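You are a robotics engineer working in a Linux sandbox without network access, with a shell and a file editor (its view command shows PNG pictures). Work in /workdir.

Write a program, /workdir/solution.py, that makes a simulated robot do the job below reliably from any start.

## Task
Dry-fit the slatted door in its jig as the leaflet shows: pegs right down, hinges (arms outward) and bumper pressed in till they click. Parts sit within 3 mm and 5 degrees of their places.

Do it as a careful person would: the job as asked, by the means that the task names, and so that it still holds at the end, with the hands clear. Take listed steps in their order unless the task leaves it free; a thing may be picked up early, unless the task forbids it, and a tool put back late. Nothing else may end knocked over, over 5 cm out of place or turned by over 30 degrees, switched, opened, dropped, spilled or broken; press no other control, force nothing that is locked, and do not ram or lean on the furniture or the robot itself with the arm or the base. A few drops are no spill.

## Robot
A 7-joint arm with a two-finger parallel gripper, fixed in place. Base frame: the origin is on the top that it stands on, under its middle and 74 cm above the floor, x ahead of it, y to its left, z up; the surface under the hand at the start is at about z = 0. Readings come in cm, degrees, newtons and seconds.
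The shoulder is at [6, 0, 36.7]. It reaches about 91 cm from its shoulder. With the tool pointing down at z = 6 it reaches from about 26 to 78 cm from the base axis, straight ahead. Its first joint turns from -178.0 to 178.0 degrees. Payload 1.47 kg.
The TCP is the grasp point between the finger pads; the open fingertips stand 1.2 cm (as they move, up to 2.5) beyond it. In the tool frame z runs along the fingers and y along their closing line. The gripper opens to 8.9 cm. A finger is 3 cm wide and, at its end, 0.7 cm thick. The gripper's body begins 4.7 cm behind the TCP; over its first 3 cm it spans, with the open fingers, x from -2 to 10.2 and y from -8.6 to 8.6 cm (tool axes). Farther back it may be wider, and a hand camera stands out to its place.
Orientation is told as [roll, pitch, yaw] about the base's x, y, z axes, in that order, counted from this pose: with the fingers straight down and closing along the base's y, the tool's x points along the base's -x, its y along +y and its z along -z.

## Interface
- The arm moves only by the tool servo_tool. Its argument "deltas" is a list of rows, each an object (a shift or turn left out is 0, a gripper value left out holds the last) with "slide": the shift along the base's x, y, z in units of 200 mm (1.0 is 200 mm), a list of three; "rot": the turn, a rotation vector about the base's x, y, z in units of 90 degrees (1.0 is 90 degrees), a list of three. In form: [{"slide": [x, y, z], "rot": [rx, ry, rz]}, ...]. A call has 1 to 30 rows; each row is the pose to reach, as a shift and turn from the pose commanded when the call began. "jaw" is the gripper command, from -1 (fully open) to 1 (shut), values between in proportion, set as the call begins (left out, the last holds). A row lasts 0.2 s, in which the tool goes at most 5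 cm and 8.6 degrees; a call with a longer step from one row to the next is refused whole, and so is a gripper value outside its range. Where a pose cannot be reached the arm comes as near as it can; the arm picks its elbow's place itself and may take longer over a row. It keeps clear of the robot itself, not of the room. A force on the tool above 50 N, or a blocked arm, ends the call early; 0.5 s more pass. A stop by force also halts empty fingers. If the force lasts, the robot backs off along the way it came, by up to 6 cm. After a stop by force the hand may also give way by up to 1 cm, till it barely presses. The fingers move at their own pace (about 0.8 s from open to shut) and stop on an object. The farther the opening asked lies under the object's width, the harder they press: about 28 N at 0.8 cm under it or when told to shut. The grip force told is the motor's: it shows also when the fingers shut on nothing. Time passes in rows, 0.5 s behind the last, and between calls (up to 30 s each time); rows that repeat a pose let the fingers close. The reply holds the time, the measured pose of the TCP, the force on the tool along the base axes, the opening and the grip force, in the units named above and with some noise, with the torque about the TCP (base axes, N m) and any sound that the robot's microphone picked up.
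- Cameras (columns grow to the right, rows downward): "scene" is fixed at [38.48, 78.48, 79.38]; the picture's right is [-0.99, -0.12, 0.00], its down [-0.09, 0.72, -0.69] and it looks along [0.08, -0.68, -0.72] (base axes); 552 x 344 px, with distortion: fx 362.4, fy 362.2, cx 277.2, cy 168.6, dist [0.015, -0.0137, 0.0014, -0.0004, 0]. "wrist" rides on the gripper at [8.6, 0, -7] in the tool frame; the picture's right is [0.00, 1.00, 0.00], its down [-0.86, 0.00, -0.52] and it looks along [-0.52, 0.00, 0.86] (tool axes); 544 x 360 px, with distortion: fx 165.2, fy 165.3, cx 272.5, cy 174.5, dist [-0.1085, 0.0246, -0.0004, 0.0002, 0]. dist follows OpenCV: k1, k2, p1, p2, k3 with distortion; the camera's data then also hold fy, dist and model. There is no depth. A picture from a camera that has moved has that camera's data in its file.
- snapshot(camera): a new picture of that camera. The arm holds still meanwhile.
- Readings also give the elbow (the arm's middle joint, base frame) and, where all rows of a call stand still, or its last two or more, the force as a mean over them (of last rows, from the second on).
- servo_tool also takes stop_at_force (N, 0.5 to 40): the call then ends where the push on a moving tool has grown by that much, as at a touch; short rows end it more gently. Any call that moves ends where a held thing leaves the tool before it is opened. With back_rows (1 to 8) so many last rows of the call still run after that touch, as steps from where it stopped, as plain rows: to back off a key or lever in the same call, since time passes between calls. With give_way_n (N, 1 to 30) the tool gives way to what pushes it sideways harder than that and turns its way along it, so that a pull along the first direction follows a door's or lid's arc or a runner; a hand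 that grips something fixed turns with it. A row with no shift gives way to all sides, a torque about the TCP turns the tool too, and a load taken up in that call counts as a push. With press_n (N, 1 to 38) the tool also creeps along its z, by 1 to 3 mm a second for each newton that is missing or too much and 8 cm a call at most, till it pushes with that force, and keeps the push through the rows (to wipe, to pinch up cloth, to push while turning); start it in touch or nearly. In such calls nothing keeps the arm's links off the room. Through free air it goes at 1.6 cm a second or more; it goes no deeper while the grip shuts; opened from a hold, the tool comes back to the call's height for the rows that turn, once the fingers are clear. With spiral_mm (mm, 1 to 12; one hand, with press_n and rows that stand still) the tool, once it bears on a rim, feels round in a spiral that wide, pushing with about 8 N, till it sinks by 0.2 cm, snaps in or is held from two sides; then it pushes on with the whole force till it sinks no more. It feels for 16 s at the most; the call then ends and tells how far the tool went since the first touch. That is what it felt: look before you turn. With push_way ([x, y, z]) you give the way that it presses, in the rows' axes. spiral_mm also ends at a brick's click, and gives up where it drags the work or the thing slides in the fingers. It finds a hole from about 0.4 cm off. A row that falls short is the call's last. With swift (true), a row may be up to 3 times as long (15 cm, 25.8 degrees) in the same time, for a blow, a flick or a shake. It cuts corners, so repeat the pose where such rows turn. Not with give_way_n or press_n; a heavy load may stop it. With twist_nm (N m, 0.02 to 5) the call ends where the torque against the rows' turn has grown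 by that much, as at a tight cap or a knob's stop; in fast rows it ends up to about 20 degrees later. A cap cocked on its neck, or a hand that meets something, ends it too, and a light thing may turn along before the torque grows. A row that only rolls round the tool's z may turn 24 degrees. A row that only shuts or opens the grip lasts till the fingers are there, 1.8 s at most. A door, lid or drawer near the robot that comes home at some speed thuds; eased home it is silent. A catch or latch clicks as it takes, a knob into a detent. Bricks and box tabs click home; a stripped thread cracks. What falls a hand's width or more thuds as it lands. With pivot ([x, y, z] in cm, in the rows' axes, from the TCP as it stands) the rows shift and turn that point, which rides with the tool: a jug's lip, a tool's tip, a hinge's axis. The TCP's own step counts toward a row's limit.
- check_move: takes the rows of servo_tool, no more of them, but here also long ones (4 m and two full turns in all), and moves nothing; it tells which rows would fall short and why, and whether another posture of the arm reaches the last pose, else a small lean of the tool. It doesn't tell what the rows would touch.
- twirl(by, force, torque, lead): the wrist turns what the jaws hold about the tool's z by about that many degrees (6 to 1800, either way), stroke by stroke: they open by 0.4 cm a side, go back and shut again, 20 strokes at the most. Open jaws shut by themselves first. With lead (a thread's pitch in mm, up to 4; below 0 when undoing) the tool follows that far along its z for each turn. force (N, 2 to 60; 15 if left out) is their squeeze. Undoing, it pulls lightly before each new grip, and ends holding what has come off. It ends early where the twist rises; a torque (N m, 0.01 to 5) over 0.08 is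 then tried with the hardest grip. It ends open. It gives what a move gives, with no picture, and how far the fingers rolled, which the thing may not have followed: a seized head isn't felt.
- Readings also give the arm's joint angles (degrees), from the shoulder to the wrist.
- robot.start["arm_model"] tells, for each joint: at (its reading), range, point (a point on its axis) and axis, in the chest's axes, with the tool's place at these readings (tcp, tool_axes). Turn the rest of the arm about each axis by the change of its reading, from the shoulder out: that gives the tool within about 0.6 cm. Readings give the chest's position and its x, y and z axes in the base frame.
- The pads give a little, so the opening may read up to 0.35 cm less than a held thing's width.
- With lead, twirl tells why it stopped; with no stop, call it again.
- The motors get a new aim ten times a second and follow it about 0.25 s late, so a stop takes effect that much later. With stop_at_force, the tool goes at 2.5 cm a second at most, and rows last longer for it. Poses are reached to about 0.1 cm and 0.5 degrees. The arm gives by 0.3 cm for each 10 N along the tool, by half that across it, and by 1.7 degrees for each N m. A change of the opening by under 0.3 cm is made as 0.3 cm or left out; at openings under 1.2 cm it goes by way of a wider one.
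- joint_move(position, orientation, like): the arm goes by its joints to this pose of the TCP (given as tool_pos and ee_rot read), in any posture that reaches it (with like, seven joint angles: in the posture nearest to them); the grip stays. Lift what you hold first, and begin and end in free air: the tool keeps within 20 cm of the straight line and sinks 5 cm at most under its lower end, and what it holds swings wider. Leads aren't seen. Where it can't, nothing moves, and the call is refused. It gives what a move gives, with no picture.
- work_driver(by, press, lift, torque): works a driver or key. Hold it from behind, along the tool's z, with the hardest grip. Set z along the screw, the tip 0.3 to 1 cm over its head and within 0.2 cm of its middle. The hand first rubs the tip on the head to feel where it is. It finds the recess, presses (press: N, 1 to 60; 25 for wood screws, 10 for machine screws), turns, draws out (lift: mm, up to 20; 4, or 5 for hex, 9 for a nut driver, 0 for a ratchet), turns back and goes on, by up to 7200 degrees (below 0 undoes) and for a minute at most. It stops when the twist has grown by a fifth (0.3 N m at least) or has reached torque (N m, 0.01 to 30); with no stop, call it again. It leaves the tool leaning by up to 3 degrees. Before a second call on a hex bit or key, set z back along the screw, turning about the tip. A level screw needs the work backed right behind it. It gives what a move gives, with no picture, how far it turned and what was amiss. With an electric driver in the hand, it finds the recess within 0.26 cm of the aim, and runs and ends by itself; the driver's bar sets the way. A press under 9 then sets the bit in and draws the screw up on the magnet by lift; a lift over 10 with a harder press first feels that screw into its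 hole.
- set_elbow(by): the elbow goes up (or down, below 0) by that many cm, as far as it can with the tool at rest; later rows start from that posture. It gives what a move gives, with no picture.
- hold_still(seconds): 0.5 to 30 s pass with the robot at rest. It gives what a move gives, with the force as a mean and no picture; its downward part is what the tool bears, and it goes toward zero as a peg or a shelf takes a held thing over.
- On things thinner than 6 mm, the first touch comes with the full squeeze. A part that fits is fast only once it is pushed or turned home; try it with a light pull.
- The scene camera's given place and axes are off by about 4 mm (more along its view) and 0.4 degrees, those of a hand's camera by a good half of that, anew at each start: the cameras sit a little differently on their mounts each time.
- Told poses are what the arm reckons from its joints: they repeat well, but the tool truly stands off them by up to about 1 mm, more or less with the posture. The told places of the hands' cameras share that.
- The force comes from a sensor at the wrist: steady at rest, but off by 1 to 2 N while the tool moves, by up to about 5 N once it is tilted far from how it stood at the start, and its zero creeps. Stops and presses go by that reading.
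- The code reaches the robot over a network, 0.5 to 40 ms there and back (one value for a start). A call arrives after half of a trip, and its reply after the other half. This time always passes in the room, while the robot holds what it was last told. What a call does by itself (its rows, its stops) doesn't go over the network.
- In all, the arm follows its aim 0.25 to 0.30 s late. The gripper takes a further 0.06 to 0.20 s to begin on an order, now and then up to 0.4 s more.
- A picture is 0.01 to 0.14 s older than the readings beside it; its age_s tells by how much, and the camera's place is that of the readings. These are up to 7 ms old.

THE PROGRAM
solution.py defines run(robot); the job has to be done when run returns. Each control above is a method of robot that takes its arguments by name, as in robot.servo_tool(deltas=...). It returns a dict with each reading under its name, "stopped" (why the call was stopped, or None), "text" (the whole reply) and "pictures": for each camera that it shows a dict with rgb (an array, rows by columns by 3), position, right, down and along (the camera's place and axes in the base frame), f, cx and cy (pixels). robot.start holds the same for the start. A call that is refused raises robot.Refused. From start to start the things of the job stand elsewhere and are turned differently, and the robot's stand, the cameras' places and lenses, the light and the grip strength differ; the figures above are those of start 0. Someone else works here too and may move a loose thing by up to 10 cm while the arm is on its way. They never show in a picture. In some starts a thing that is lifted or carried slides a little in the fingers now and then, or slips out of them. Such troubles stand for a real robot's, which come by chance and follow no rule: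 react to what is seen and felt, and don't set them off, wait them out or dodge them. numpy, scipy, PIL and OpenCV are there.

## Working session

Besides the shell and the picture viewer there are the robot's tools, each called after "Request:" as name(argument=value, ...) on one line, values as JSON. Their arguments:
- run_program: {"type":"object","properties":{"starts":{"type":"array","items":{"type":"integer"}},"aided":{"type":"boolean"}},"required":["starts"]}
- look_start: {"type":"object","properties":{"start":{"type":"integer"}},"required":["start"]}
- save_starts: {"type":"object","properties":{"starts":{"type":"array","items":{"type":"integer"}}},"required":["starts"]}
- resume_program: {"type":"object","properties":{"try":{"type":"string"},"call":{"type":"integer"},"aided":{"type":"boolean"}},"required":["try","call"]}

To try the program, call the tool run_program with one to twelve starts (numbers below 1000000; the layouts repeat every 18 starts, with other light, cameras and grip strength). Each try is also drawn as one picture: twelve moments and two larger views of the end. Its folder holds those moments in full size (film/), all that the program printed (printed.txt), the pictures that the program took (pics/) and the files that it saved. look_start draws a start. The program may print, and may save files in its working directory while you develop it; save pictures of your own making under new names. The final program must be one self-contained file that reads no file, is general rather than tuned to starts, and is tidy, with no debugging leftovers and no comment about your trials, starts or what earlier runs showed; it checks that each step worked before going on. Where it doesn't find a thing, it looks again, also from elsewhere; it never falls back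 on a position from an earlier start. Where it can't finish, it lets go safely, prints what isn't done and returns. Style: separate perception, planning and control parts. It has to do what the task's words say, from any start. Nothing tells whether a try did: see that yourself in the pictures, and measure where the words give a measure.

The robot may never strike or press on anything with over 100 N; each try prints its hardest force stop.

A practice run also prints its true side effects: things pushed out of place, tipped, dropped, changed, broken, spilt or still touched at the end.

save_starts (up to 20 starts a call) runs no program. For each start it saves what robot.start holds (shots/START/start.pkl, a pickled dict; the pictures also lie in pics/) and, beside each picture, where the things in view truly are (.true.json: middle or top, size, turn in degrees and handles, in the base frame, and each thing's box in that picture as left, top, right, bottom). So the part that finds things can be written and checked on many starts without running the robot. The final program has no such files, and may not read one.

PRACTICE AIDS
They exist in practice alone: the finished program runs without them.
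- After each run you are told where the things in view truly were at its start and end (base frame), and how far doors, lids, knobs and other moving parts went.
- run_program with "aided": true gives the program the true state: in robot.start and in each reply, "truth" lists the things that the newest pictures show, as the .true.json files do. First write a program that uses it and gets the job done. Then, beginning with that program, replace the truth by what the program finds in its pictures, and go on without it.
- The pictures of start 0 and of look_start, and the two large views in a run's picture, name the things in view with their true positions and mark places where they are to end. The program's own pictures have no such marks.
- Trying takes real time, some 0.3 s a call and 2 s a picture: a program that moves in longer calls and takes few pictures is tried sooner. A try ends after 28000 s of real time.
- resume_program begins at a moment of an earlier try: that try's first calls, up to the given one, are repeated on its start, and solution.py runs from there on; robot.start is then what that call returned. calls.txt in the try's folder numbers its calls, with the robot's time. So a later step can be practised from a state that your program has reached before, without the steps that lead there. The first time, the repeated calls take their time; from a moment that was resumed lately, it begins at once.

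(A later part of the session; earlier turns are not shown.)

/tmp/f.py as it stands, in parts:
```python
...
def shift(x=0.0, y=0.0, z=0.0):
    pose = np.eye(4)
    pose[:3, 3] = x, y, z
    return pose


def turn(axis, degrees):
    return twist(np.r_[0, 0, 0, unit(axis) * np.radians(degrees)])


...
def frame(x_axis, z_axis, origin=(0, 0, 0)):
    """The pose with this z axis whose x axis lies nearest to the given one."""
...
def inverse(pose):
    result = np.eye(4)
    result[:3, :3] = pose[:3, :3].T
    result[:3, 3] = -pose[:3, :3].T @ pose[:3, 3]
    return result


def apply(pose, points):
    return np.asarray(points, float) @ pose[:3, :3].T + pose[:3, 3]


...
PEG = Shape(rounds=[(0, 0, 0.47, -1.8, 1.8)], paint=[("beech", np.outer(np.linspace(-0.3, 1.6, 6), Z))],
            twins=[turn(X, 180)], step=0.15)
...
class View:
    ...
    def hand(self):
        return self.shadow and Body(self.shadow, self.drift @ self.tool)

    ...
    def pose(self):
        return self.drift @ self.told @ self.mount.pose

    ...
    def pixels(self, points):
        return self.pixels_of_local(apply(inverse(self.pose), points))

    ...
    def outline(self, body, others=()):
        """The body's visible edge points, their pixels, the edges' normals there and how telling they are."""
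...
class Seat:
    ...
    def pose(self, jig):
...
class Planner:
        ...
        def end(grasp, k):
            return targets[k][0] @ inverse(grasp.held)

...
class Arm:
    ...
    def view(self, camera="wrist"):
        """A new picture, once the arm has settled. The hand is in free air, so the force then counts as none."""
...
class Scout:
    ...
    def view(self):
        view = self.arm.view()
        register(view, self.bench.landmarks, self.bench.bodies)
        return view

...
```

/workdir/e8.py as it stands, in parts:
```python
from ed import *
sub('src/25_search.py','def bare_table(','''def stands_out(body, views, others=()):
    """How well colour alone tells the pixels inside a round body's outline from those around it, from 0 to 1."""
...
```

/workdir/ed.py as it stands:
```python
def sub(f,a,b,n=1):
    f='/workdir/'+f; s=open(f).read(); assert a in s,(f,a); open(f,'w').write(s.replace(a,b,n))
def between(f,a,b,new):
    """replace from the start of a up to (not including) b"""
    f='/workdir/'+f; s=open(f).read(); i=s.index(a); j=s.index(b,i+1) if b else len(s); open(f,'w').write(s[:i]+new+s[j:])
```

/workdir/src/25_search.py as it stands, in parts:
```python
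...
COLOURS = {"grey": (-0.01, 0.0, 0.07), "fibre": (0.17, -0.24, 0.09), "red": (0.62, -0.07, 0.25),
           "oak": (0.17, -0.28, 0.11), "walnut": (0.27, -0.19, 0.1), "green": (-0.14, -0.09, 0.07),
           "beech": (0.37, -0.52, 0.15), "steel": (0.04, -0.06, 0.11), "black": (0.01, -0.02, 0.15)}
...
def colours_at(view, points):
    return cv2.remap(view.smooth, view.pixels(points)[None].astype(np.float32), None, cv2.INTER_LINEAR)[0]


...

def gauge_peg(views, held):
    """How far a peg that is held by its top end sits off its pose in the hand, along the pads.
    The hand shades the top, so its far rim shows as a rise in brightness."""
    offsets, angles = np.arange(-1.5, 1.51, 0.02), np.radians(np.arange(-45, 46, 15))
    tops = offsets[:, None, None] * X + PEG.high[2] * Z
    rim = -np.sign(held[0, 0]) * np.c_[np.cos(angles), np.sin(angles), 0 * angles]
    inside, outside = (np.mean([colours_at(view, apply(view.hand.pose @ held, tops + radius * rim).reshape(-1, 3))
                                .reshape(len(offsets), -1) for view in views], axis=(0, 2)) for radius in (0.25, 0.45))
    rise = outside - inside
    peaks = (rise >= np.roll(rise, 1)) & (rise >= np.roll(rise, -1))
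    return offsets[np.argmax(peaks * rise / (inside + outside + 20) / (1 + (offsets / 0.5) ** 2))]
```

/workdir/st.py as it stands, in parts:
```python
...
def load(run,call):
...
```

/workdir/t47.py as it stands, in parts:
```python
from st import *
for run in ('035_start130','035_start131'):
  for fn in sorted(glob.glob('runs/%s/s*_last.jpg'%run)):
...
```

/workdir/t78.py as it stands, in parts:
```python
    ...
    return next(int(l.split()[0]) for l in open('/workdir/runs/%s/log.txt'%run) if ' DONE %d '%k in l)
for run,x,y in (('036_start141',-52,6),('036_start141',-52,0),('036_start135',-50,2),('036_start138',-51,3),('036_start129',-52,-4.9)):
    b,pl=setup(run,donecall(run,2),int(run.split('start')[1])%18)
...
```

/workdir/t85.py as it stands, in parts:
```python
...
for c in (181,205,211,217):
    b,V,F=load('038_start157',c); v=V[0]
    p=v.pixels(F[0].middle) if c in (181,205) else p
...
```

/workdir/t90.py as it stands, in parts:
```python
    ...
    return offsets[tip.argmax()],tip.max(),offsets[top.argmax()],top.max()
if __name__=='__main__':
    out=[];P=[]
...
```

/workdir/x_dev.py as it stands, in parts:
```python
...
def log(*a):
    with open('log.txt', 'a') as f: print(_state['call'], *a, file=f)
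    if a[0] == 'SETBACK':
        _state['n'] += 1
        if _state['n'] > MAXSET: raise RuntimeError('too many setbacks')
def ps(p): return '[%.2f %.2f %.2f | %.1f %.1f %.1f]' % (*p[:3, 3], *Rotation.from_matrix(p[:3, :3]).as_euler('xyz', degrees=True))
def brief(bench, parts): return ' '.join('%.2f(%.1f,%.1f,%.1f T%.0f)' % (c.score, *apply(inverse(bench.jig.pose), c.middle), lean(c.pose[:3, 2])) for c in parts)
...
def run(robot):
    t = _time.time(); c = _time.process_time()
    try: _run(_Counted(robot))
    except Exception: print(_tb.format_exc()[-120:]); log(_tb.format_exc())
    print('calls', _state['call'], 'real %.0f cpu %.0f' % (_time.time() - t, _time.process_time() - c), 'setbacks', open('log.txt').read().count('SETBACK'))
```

Request:
run_program(starts=[1001,1004,1008,1016], aided=true)

```text
start 1001: the program ran to its end; ended at 715 s after 431 calls; force stops 1, the hardest at 50 N; side effects: none; picture: runs/039_start1001/film.png
truly, at the start (base frame, cm): door jig middle [48.8, 7.8, 1.4], turned 135.0 degrees; hinge stile middle [68.9, -11.6, 2.1], turned 135.0 degrees; bumper stile middle [63.2, -6.0, 2.1], turned 135.0 degrees; half-lap rail middle [78.6, -14.3, 2.1], turned -137.0 degrees; half-lap rail middle [78.3, -23.8, 2.1], turned -135.0 degrees; walnut slat middle [29.6, 16.8, 1.8], turned -135.0 degrees; walnut slat middle [26.0, 20.4, 1.8], turned -135.0 degrees; walnut slat middle [22.5, 23.9, 1.8], turned -135.0 degrees; walnut slat middle [19.0, 27.4, 1.8], turned -135.0 degrees; walnut slat middle [15.4, 31.0, 1.8], turned -135.0 degrees; corner peg middle [37.8, 25.1, 3.0], turned 135.0 degrees; corner peg middle [35.0, 27.9, 3.0], turned 135.0 degrees; corner peg middle [32.2, 30.8, 3.0], turned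 135.0 degrees; corner peg middle [29.4, 33.6, 3.0], turned 135.0 degrees; press-in hinge middle [40.9, 32.0, 4.5], turned 135.0 degrees; press-in hinge middle [34.5, 38.3, 4.5], turned 135.0 degrees
truly, at the end (base frame, cm): door jig middle [48.8, 7.8, 1.4], turned 135.0 degrees; hinge stile middle [55.5, 1.0, 3.0], turned 135.0 degrees; bumper stile middle [42.1, 14.5, 3.0], turned 135.0 degrees; half-lap rail middle [39.0, -1.9, 3.0], turned 135.0 degrees; half-lap rail middle [58.5, 17.5, 3.0], turned -45.0 degrees; walnut slat middle [29.6, 16.8, 1.8], turned -135.0 degrees; walnut slat middle [26.0, 20.4, 1.8], turned -135.0 degrees; walnut slat middle [22.5, 23.9, 1.8], turned -135.0 degrees; walnut slat middle [19.0, 27.4, 1.8], turned -135.0 degrees; walnut slat middle [15.4, 31.0, 1.8], turned -135.0 degrees; corner peg middle [45.7, -8.7, 3.9], turned 128.0 degrees; corner peg middle [32.3, 4.8, 3.9], turned 120.0 degrees; corner peg middle [65.2, 10.8, 3.9], turned 150.0 degrees; corner peg middle [51.8, 24.3, 3.9], turned -104.0 degrees; press-in hinge middle [40.9, 32.0, 4.5], turned 135.0 degrees; press-in hinge middle [34.5, 38.3, 4.5], turned 135.0 degrees
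Done: the door is dry-fitted.
calls 431 real 1813 cpu 35 setbacks 1

start 1004: the program ran to its end; ended at 665 s after 398 calls; force stops 0; side effects: none; picture: runs/039_start1004/film.png
truly, at the start (base frame, cm): door jig middle [55.9, 7.8, 1.4], turned 135.0 degrees; hinge stile middle [75.9, -12.7, 2.1], turned 133.0 degrees; bumper stile middle [70.4, -6.8, 2.1], turned 133.0 degrees; half-lap rail middle [79.8, -19.7, 2.1], turned -137.0 degrees; half-lap rail middle [84.9, -25.2, 2.1], turned -137.0 degrees; walnut slat middle [36.6, 16.8, 1.8], turned -135.0 degrees; walnut slat middle [33.1, 20.4, 1.8], turned -135.0 degrees; walnut slat middle [29.6, 23.9, 1.8], turned -135.0 degrees; walnut slat middle [26.0, 27.4, 1.8], turned -135.0 degrees; walnut slat middle [22.5, 31.0, 1.8], turned -135.0 degrees; corner peg middle [44.9, 25.1, 3.0], turned 135.0 degrees; corner peg middle [42.1, 27.9, 3.0], turned 135.0 degrees; corner peg middle [39.2, 30.8, 3.0], turned 135.0 degrees; corner peg middle [36.4, 33.6, 3.0], turned 135.0 degrees; press-in hinge middle [47.9, 32.0, 4.5], turned 135.0 degrees; press-in hinge middle [41.6, 38.3, 4.5], turned 135.0 degrees
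truly, at the end (base frame, cm): door jig middle [55.9, 7.8, 1.4], turned 135.0 degrees; hinge stile middle [62.6, 1.1, 3.0], turned 135.0 degrees; bumper stile middle [49.2, 14.5, 3.0], turned 135.0 degrees; half-lap rail middle [46.2, -2.0, 3.0], turned 135.0 degrees; half-lap rail middle [65.6, 17.6, 3.0], turned 135.0 degrees; walnut slat middle [36.6, 16.8, 1.8], turned -135.0 degrees; walnut slat middle [33.1, 20.4, 1.8], turned -135.0 degrees; walnut slat middle [29.6, 23.9, 1.8], turned -135.0 degrees; walnut slat middle [26.0, 27.4, 1.8], turned -135.0 degrees; walnut slat middle [22.5, 31.0, 1.8], turned -135.0 degrees; corner peg middle [52.9, -8.7, 3.9], turned 143.0 degrees; corner peg middle [39.5, 4.8, 3.9], turned 151.0 degrees; corner peg middle [72.3, 10.8, 3.9], turned 120.0 degrees; corner peg middle [58.9, 24.3, 3.9], turned -135.0 degrees; press-in hinge middle [47.9, 32.0, 4.5], turned 135.0 degrees; press-in hinge middle [41.6, 38.3, 4.5], turned 135.0 degrees
Done: the door is dry-fitted.
calls 398 real 1653 cpu 36 setbacks 1

start 1008: the program ran to its end; ended at 454 s after 261 calls; force stops 0; side effects: none; picture: runs/039_start1008/film.png
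truly, at the start (base frame, cm): door jig middle [48.8, 7.8, 1.4], turned 135.0 degrees; hinge stile middle [68.9, -11.6, 2.1], turned 135.0 degrees; bumper stile middle [63.2, -6.0, 2.1], turned 135.0 degrees; half-lap rail middle [73.0, -18.5, 2.1], turned -135.0 degrees; half-lap rail middle [78.3, -23.8, 2.1], turned -135.0 degrees; walnut slat middle [29.6, 16.8, 1.8], turned -135.0 degrees; walnut slat middle [26.0, 20.4, 1.8], turned -135.0 degrees; walnut slat middle [22.5, 23.9, 1.8], turned -135.0 degrees; walnut slat middle [19.0, 27.4, 1.8], turned -135.0 degrees; walnut slat middle [15.4, 31.0, 1.8], turned -135.0 degrees; press-in hinge middle [40.9, 32.0, 4.5], turned 135.0 degrees; press-in hinge middle [34.5, 38.3, 4.5], turned 135.0 degrees; slat parts board middle [27.6, 29.0, 1.3], turned 135.0 degrees
truly, at the end (base frame, cm): door jig middle [48.8, 7.8, 1.4], turned 135.0 degrees; hinge stile middle [55.5, 1.1, 3.0], turned 135.0 degrees; bumper stile middle [42.0, 14.5, 3.0], turned 135.0 degrees; half-lap rail middle [39.0, -1.9, 3.0], turned 135.0 degrees; half-lap rail middle [58.5, 17.5, 3.0], turned -45.0 degrees; walnut slat middle [29.6, 16.8, 1.8], turned -135.0 degrees; walnut slat middle [26.0, 20.4, 1.8], turned -135.0 degrees; walnut slat middle [22.5, 23.9, 1.8], turned -135.0 degrees; walnut slat middle [19.0, 27.4, 1.8], turned -135.0 degrees; walnut slat middle [15.4, 31.0, 1.8], turned -135.0 degrees; corner peg middle [32.3, 4.8, 3.9], turned 135.0 degrees; corner peg middle [65.2, 10.8, 3.9], turned 120.0 degrees; corner peg middle [51.7, 24.2, 3.9], turned 134.0 degrees; press-in hinge middle [40.9, 32.0, 4.5], turned 135.0 degrees; press-in hinge middle [34.5, 38.3, 4.5], turned 135.0 degrees; slat parts board middle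 [27.6, 29.0, 1.3], turned 135.0 degrees
Done: the door is dry-fitted.
calls 261 real 1065 cpu 26 setbacks 0

start 1016: the program ran to its end; ended at 503 s after 324 calls; force stops 0; side effects: none; picture: runs/039_start1016/film.png
truly, at the start (base frame, cm): door jig middle [52.3, 4.2, 1.4], turned 135.0 degrees; hinge stile middle [71.7, -16.5, 2.1], turned 136.0 degrees; bumper stile middle [65.9, -11.0, 2.1], turned 136.0 degrees; half-lap rail middle [78.7, -19.8, 2.1], turned -132.0 degrees; half-lap rail middle [81.2, -28.7, 2.1], turned -134.0 degrees; walnut slat middle [33.1, 13.3, 1.8], turned -135.0 degrees; walnut slat middle [29.6, 16.8, 1.8], turned -135.0 degrees; walnut slat middle [26.0, 20.4, 1.8], turned -135.0 degrees; walnut slat middle [22.5, 23.9, 1.8], turned -135.0 degrees; walnut slat middle [19.0, 27.4, 1.8], turned -135.0 degrees; corner peg middle [41.4, 21.6, 3.0], turned 135.0 degrees; corner peg middle [38.5, 24.4, 3.0], turned 135.0 degrees; corner peg middle [35.7, 27.2, 3.0], turned 135.0 degrees; corner peg middle [32.9, 30.0, 3.0], turned 135.0 degrees; press-in hinge middle [44.4, 28.4, 4.5], turned 135.0 degrees; press-in hinge middle [38.1, 34.8, 4.5], turned 135.0 degrees
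truly, at the end (base frame, cm): door jig middle [52.3, 4.2, 1.4], turned 135.0 degrees; hinge stile middle [59.1, -2.5, 3.0], turned 135.0 degrees; bumper stile middle [45.6, 11.0, 3.0], turned 135.0 degrees; half-lap rail middle [42.6, -5.5, 3.0], turned 135.0 degrees; half-lap rail middle [62.0, 14.0, 3.0], turned -45.0 degrees; walnut slat middle [33.1, 13.3, 1.8], turned -135.0 degrees; walnut slat middle [29.6, 16.8, 1.8], turned -135.0 degrees; walnut slat middle [26.0, 20.4, 1.8], turned -135.0 degrees; walnut slat middle [22.5, 23.9, 1.8], turned -135.0 degrees; walnut slat middle [19.0, 27.4, 1.8], turned -135.0 degrees; corner peg middle [49.3, -12.2, 3.9], turned 136.0 degrees; corner peg middle [35.9, 1.2, 3.9], turned 136.0 degrees; corner peg middle [68.8, 7.2, 3.9], turned 150.0 degrees; corner peg middle [55.3, 20.7, 3.9], turned 150.0 degrees; press-in hinge middle [44.4, 28.4, 4.5], turned 135.0 degrees; press-in hinge middle [38.1, 34.8, 4.5], turned 135.0 degrees
Done: the door is dry-fitted.
calls 324 real 1341 cpu 30 setbacks 0
```

```bash
cd /workdir; cat > t92.py <<'E'
import sys,glob
for d in sorted(glob.glob('runs/%s*/log.txt'%sys.argv[1])):
    print(d[5:-8]); cur=None
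    for l in open(d):
        w=l.split()
        if len(w)<2: continue
        if w[1] in('MOVE','TURN'): cur='  '+w[1] if w[2]=='peg' else None; continue
        if cur is None: continue
        if w[1]=='ASKEW': cur+=' (%s)'%' '.join(w[2:])
        elif w[1]=='in': cur+=' %s:[%s %s p%s]'%(w[0],w[4][1:],w[5],w[9])
        elif w[1]=='lowered': cur+='L'+w[5]
        elif w[1]=='spiral': cur+=' sp'+w[2]
        elif w[1]=='top': cur+=' top'+w[3]
        elif w[1]=='DONE': print(cur+' ok'+w[2]); cur=None
        elif w[1]=='SETBACK': print(cur+' FAIL '+' '.join(w[4:6])); cur=None
E
python3 t92.py 039
```

```text
039_start1001
  MOVE (0 0 0) 155:[-0.10 0.00 p0.0]L0.08 top0.08 ok4
  MOVE (0.5 0.45 0) 178:[-0.18 0.00 p0.0]L0.52 sp-0.23 top0.11 ok5
  MOVE (0 0 0) 212:[0.22 0.00 p0.0]L0.01 top0.08 ok6
  MOVE (-0.2 0.2 -7) 238:[0.18 0.00 p0.0]L1.17 243:[-0.50 0.00 p0.0]L1.74 249:[-0.56 0.04 p2.0]L1.72 254:[-0.46 -0.04 p-2.0]L1.77 259:[-0.50 0.12 p0.0]L1.75 264:[-0.50 -0.12 p0.0]L1.72 269:[-0.60 -0.06 p2.5]L1.67 274:[-0.44 0.06 p-2.5]L1.74 279:[-0.58 0.00 p5.0]L1.65 284:[0.56 0.00 p-5.0]L1.41 290:[-0.29 0.00 p7.5]L2.77 296:[0.23 0.00 p-7.5]L1.97 302:[-0.33 0.00 p10.0]L1.68 307:[0.23 0.00 p-10.0]L1.94 312:[-0.45 0.00 p12.5]L1.59 318:[0.09 0.00 p-12.5]L2.20 323:[-0.29 0.00 p15.0]L1.19 328:[0.03 0.00 p-15.0]L2.32 334:[0.03 -0.00 p-0.1]L0.94 FAIL is not
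  MOVE 405:[-0.06 0.00 p0.0]L0.08 top0.11 ok7
039_start1004
  MOVE (0 0 0) 137:[0.06 0.00 p0.0]L0.06 top0.05 ok4
  MOVE (0.5 0.45 0) 161:[-0.34 0.00 p0.0]L0.51 sp0.28 top0.02 ok5
  MOVE (0 0 0) 196:[0.16 0.00 p0.0]L0.09 top0.09 ok6
  MOVE (-0.2 0.2 7) 224:[0.12 0.00 p0.0]L1.99 229:[0.12 0.00 p0.0]L2.00 234:[0.06 0.04 p2.0]L2.00 239:[0.44 -0.04 p-2.0]L1.74 244:[0.34 0.12 p0.0]L1.73 249:[0.34 -0.12 p0.0]L1.74 254:[0.26 -0.06 p2.5]L1.74 260:[0.42 0.06 p-2.5]L1.71 265:[0.18 0.00 p5.0]L1.74 270:[0.50 0.00 p-5.0]L1.66 275:[0.09 0.00 p7.5]L1.61 281:[0.51 0.00 p-7.5]L1.58 286:[-0.09 0.00 p10.0]L1.36 291:[0.03 0.00 p-10.0]L2.18 297:[-0.25 0.00 p12.5]L1.11 sp-0.08 top-0.58 FAIL is not
  MOVE 372:[0.16 0.00 p0.0]L0.05 top0.05 ok7
039_start1008
  MOVE (0 0 0) 140:[0.12 0.00 p0.0]L0.04 top0.05 ok4
  MOVE (0.5 0.45 0) 164:[-0.10 0.00 p0.0]L2.28 169:[-0.62 0.00 p0.0]L0.02 top0.07 ok5
  MOVE (0 0 0) 194:[0.10 0.00 p0.0]L-0.01 top0.02 ok6
  MOVE (0.2 0.2 -7) 220:[-0.44 0.00 p0.0]L1.81 225:[-0.46 0.00 p0.0]L1.16 230:[0.48 0.04 p2.0]L2.62 235:[-0.24 -0.04 p-2.0]L0.87 sp-0.06 top0.07 ok7
039_start1016
  MOVE (0 0 0) 152:[-0.02 0.00 p0.0]L0.10 top0.06 ok4
  MOVE (0.5 0.45 0) 177:[-0.82 0.00 p0.0]L2.31 182:[-0.32 0.00 p0.0]L0.02 top0.06 ok5
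  MOVE (0 0 0) 206:[0.20 0.00 p0.0]L1.65 211:[0.20 0.00 p0.0]L0.03 top0.06 ok6
  MOVE (-0.2 0.2 -7) 238:[0.12 0.00 p0.0]L1.93 243:[0.12 0.00 p0.0]L1.21 249:[-0.62 0.04 p2.0]L1.75 255:[-0.54 -0.04 p-2.0]L1.80 260:[-0.62 0.12 p0.0]L1.76 265:[-0.62 -0.12 p0.0]L1.77 270:[-0.70 -0.06 p2.5]L1.72 275:[-0.54 0.06 p-2.5]L1.80 280:[-0.78 0.00 p5.0]L2.01 285:[-0.18 0.00 p-5.0]L1.55 291:[-0.45 0.00 p7.5]L2.29 296:[0.31 0.00 p-7.5]L1.12 sp0.28 top0.06 ok7
```

```bash
cd /workdir && cat > t93.py <<'E'
from st import *
def strip(run,calls):
    ims=[]
    for c in calls:
        b,V,F=load(run,c); v=V[0]
        p=v.pixels(apply(v.drift@v.tool,(0,0,2.9))); K=4; W,H=40,80
        im=cv2.resize(cv2.getRectSubPix((255*(v.rgb/255.)**.7).astype(np.uint8),(W,H),tuple(p)),None,fx=K,fy=K,interpolation=cv2.INTER_CUBIC)
        for u in ((v.outline(F[0],b.bodies)[1]-p+((W-1)/2,(H-1)/2)+.5)*K-.5).round().astype(int):
            if 0<=u[0]<W*K and 0<=u[1]<H*K: im[u[1],u[0]]=(0,255,0)
        im=np.ascontiguousarray(im[::-1,::-1]); cv2.putText(im,'%s %d'%(run[-4:],c),(2,12),0,.42,(255,255,0)); ims.append(im)
    return np.hstack(ims)[...,::-1]
if __name__=='__main__':
    cv2.imwrite('v/a.png',np.vstack([strip('039_start1001',[212,238,243,249,254,279,284,290,296,323]),strip('039_start1004',[196,224,229,234,239,265,275,286,291,297]),strip('039_start1016',[211,238,243,249,255,275,280,285,291,296])]))
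E
python3 t93.py; awk '$1>=231 && $1<=246' runs/039_start1001/trace.txt | cut -c1-150; awk '$1>=226 && $1<=246' runs/039_start1001/log.txt | cut -c1-150
```

```text
232 1 {'jaw': 0.49662921348314604} [30.14 32.91 11.02 | -179.9 6.9 -44.9] [30.12, 32.86, 10.9] [ 0.17 -0.19 -0.47] 2.21 [ 67.   14.7 -13.6 141.8  24.6
233 17 {'stop_at_force': 7} [29.80 33.23 6.06 | -179.9 6.9 -44.9] [29.79, 33.28, 6.03] [ 0.3 -0.5 -0.3] 2.21 [ 63.1  23.9  -7.4 139.7  32.7  18.   70.
234 1 {'jaw': 1.0} [29.80 33.23 6.06 | -179.9 6.9 -44.9] [29.8, 33.28, 6.04] [ 0.38 -0.29 -0.33] 0.95 [ 63.1  23.8  -7.4 139.7  32.7  18.   70.2] ['st
235 5 {} [29.80 33.23 8.56 | -179.9 6.9 -44.9] [29.78, 33.23, 8.52] [ 0.1 -0.2 -0.6] 0.95 [ 65.4  19.1 -10.5 141.   28.6  21.4  73.8] ['stops so far: 
236 20 {} [51.82 24.28 9.38 | -179.9 -0.1 -44.9] [51.86, 24.28, 9.32] [ 0.3  0.2 -0.1] 0.95 [ 48.6  33.3 -20.8 116.6  20.9  33.3  58.3] ['stops so far
239 1 {} [51.90 24.11 9.01 | -180.0 -0.1 -44.9] [51.88, 24.19, 8.96] [ 0.4 -0.1  0.1] 0.95 [ 48.3  33.7 -20.5 116.6  21.1  32.9  57.9] ['stops so far:
240 24 {'stop_at_force': 8} [51.90 24.11 6.19 | -180.0 -0.1 -44.9] [51.94, 24.16, 7.86] [ 0.4 -0.6  0.3] 0.95 [ 47.5  35.3 -19.6 116.2  21.9  31.8  57
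241 4 {} [51.90 24.11 9.39 | -180.0 -0.1 -44.9] [51.9, 24.12, 9.4] [ 0.5 -0.5 -1.2] 0.95 [ 48.7  33.2 -21.  116.6  20.3  33.5  58.6] ['stops so far: 1
244 2 {} [51.45 24.63 9.06 | -180.0 -0.1 -44.9] [51.71, 24.35, 9.03] [ 3.7 -4.1 -1.1] 0.95 [ 49.4  33.6 -21.1 116.9  20.2  32.6  59.6] ['stops so far:
245 1 {} [51.30 24.80 9.08 | -180.0 -0.1 -44.9] [51.58, 24.41, 9.01] [ 4.5 -4.7 -1.6] 0.95 [ 49.6  33.6 -21.2 117.1  20.1  32.5  59.8] ['stops so far:
246 29 {'stop_at_force': 8} [51.30 24.80 5.61 | -180.0 -0.1 -44.9] [51.38, 24.81, 7.83] [ 0.3 -0.6  0.6] 0.92 [ 48.7  35.1 -19.8 116.5  21.2  31.6  59
227 DONE 6 peg 418.3
227 MOVE peg 1.19 [32.04 -4.64 5.90 | -180.0 -0.0 180.0]
227 ASKEW -0.2 0.2 -7
231 last look peg 0.64 moved 0.15 0.0
234 gripped 0.95 of 0.94 [ 0.38 -0.29 -0.33] off 0.05 0.24
238 in hand 0.00 [0.18 0.00 0.00 | 0.0 0.0 0.0] drift 0.06 0.03
240   lowered True [0.01 0.07 1.17 | -0.3 0.2 0.0] [ 0.4 -0.6  0.3] [0.11, 0.09, 0.0]
243 in hand 0.00 [-0.50 0.00 0.00 | 0.0 0.0 0.0] drift 0.05 0.02
246   lowered True [0.17 0.08 1.74 | 0.0 -0.2 0.0] [ 0.3 -0.6  0.6] [0.08, 0.04, 0.01]
```

View /workdir/v/a.png

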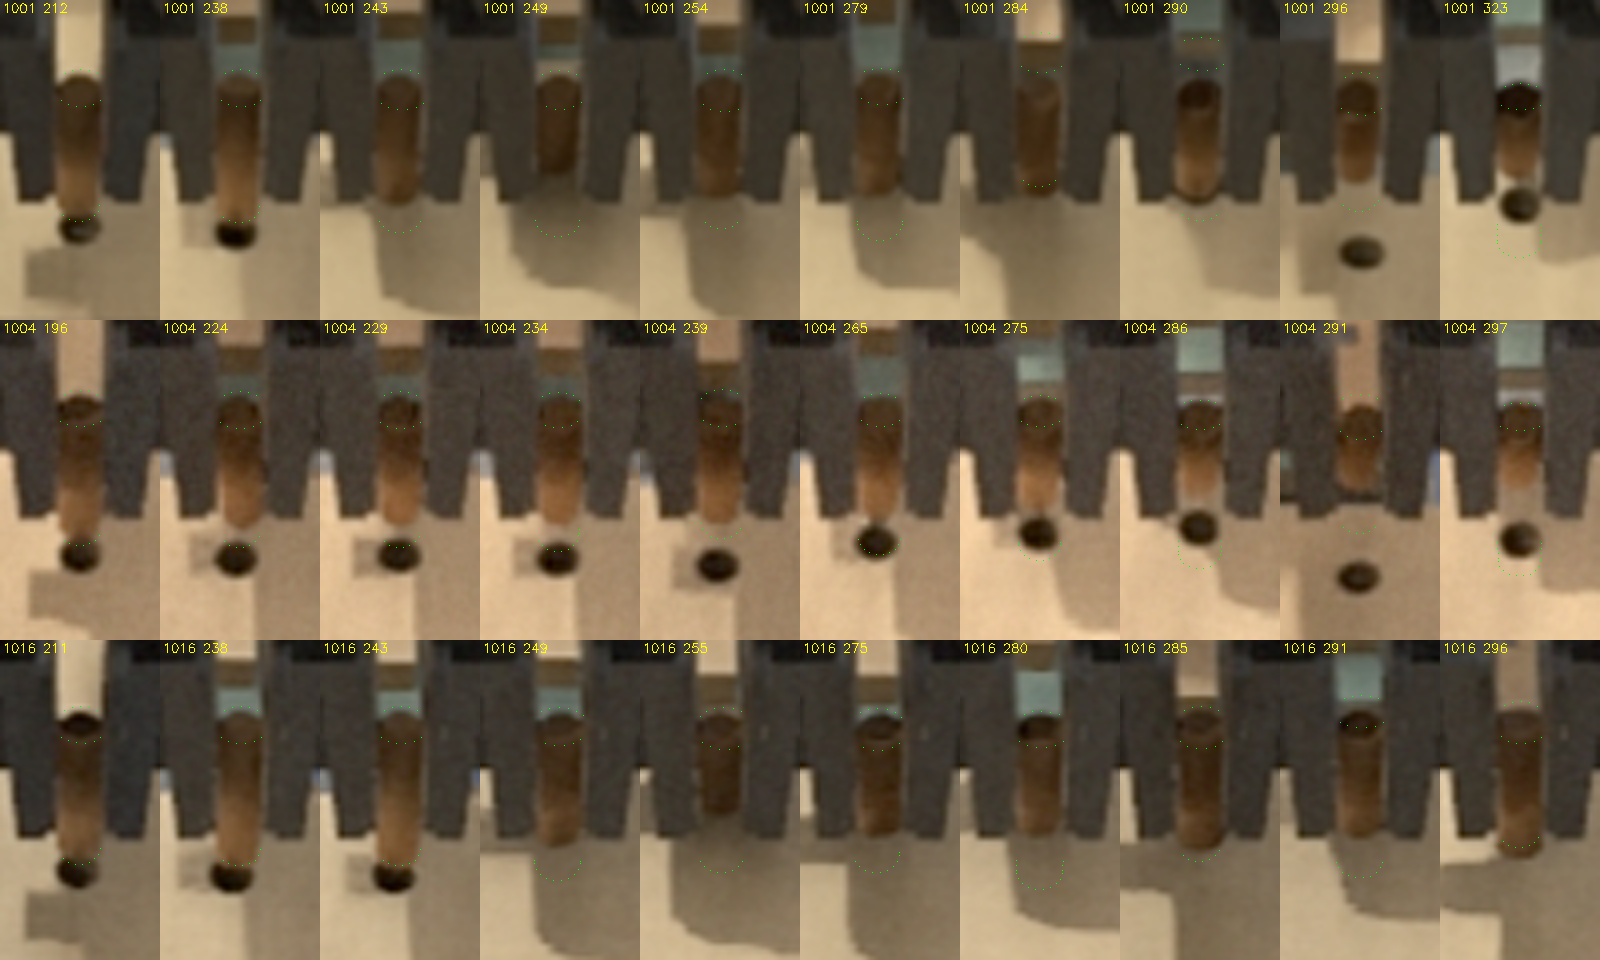

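```bash
cd /workdir && python3 - <<'E'
from ed import *
between('src/25_search.py','def gauge_peg(views, held):',None,'''def gauge_peg(view, held):
    """The pose in the hand of a peg that hangs over a rail by its top end. It may sit off along the pads, and askew.
    The far rim of its shaded top shows by brightness, the near rim of its foot by being redder than oak."""
    def colours(end, radius):
        rims = offsets[:, None, None] * X + end * (PEG.high[2] * Z - np.sign(held[0, 0]) * radius * arc)
        return colours_at(view, apply(view.hand.pose @ held, rims.reshape(-1, 3))).reshape(*rims.shape).mean(1)

    def likeliest(steps, scale):
        peaks = (steps >= np.roll(steps, 1)) & (steps >= np.roll(steps, -1))
        return offsets[np.argmax(peaks * steps / scale)]

    offsets, angles = np.arange(-1.5, 1.51, 0.02), np.radians(np.arange(-45, 46, 15))
    arc = np.c_[np.cos(angles), np.sin(angles), 0 * angles]
    redness = np.array([1, 0, -np.exp(np.subtract(*(view.mount.grey + COLOURS["oak"][:2])))])
    for _ in range(2):
        inside, outside = colours(1, 0.25).mean(1), colours(1, 0.45).mean(1)
        top = likeliest(outside - inside, (inside + outside + 20) * (0.25 + offsets ** 2))
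        foot = likeliest((colours(-1, 0.1) - colours(-1, 0.5)) @ redness, 2 + (offsets - top) ** 2)
        held = held @ shift((top + foot) / 2) @ turn(Y, np.degrees(np.arctan2(top - foot, 2 * PEG.high[2])))
    return held


''')
E
cat > t94.py <<'E'
from st import *
def show(cases):
    ims=[]
    for run,c in cases:
        b,V,F=load(run,c); v=V[0]; h0=inverse(v.hand.pose)@F[0].pose
        h0=frame(h0[:3,0]*(1,0,0),-Z,(0,0,2.89))
        h=gauge_peg(v,h0); F[0].pose=v.hand.pose@h; d=inverse(h0)@h; sg=np.sign(h0[0,0])
        p=v.pixels(apply(v.drift@v.tool,(0,0,2.9))); K=4; W,H=40,80
        im=cv2.resize(cv2.getRectSubPix((255*(v.rgb/255.)**.7).astype(np.uint8),(W,H),tuple(p)),None,fx=K,fy=K,interpolation=cv2.INTER_CUBIC)
        a=np.radians(np.arange(-90,91,20)); arc=np.c_[np.cos(a),np.sin(a),0*a]*sg*.35
        for u in ((v.pixels(apply(F[0].pose,np.r_[1.8*Z-arc,arc-1.8*Z]))-p+((W-1)/2,(H-1)/2)+.5)*K-.5).round().astype(int):
            if 0<=u[0]<W*K and 0<=u[1]<H*K: im[u[1]:u[1]+2,u[0]:u[0]+2]=(0,255,0)
        im=np.ascontiguousarray(im[::-1,::-1]); cv2.putText(im,'%s %d'%(run[-4:],c),(2,12),0,.42,(255,255,0))
        cv2.putText(im,'%.2f %.2f'%(sg*apply(d,1.8*Z)[0],sg*apply(d,-1.8*Z)[0]),(2,28),0,.45,(255,255,0)); ims.append(im)
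    ims+=[0*ims[0]]*(-len(ims)%12)
    cv2.imwrite('v/a.png',np.vstack([np.hstack(ims[i:i+12]) for i in range(0,len(ims),12)])[...,::-1])
if __name__=='__main__':
    show([('039_start1004',c) for c in (224,229,239,244,260,270,281,291,297)]+[('036_start129',633),('036_start129',660),('035_start131',187),('039_start1001',296),('039_start1001',307),('039_start1001',318),('038_start147',192),('038_start157',211),('038_start157',217)])
E
python3 t94.py
```

```text
(no output)
```

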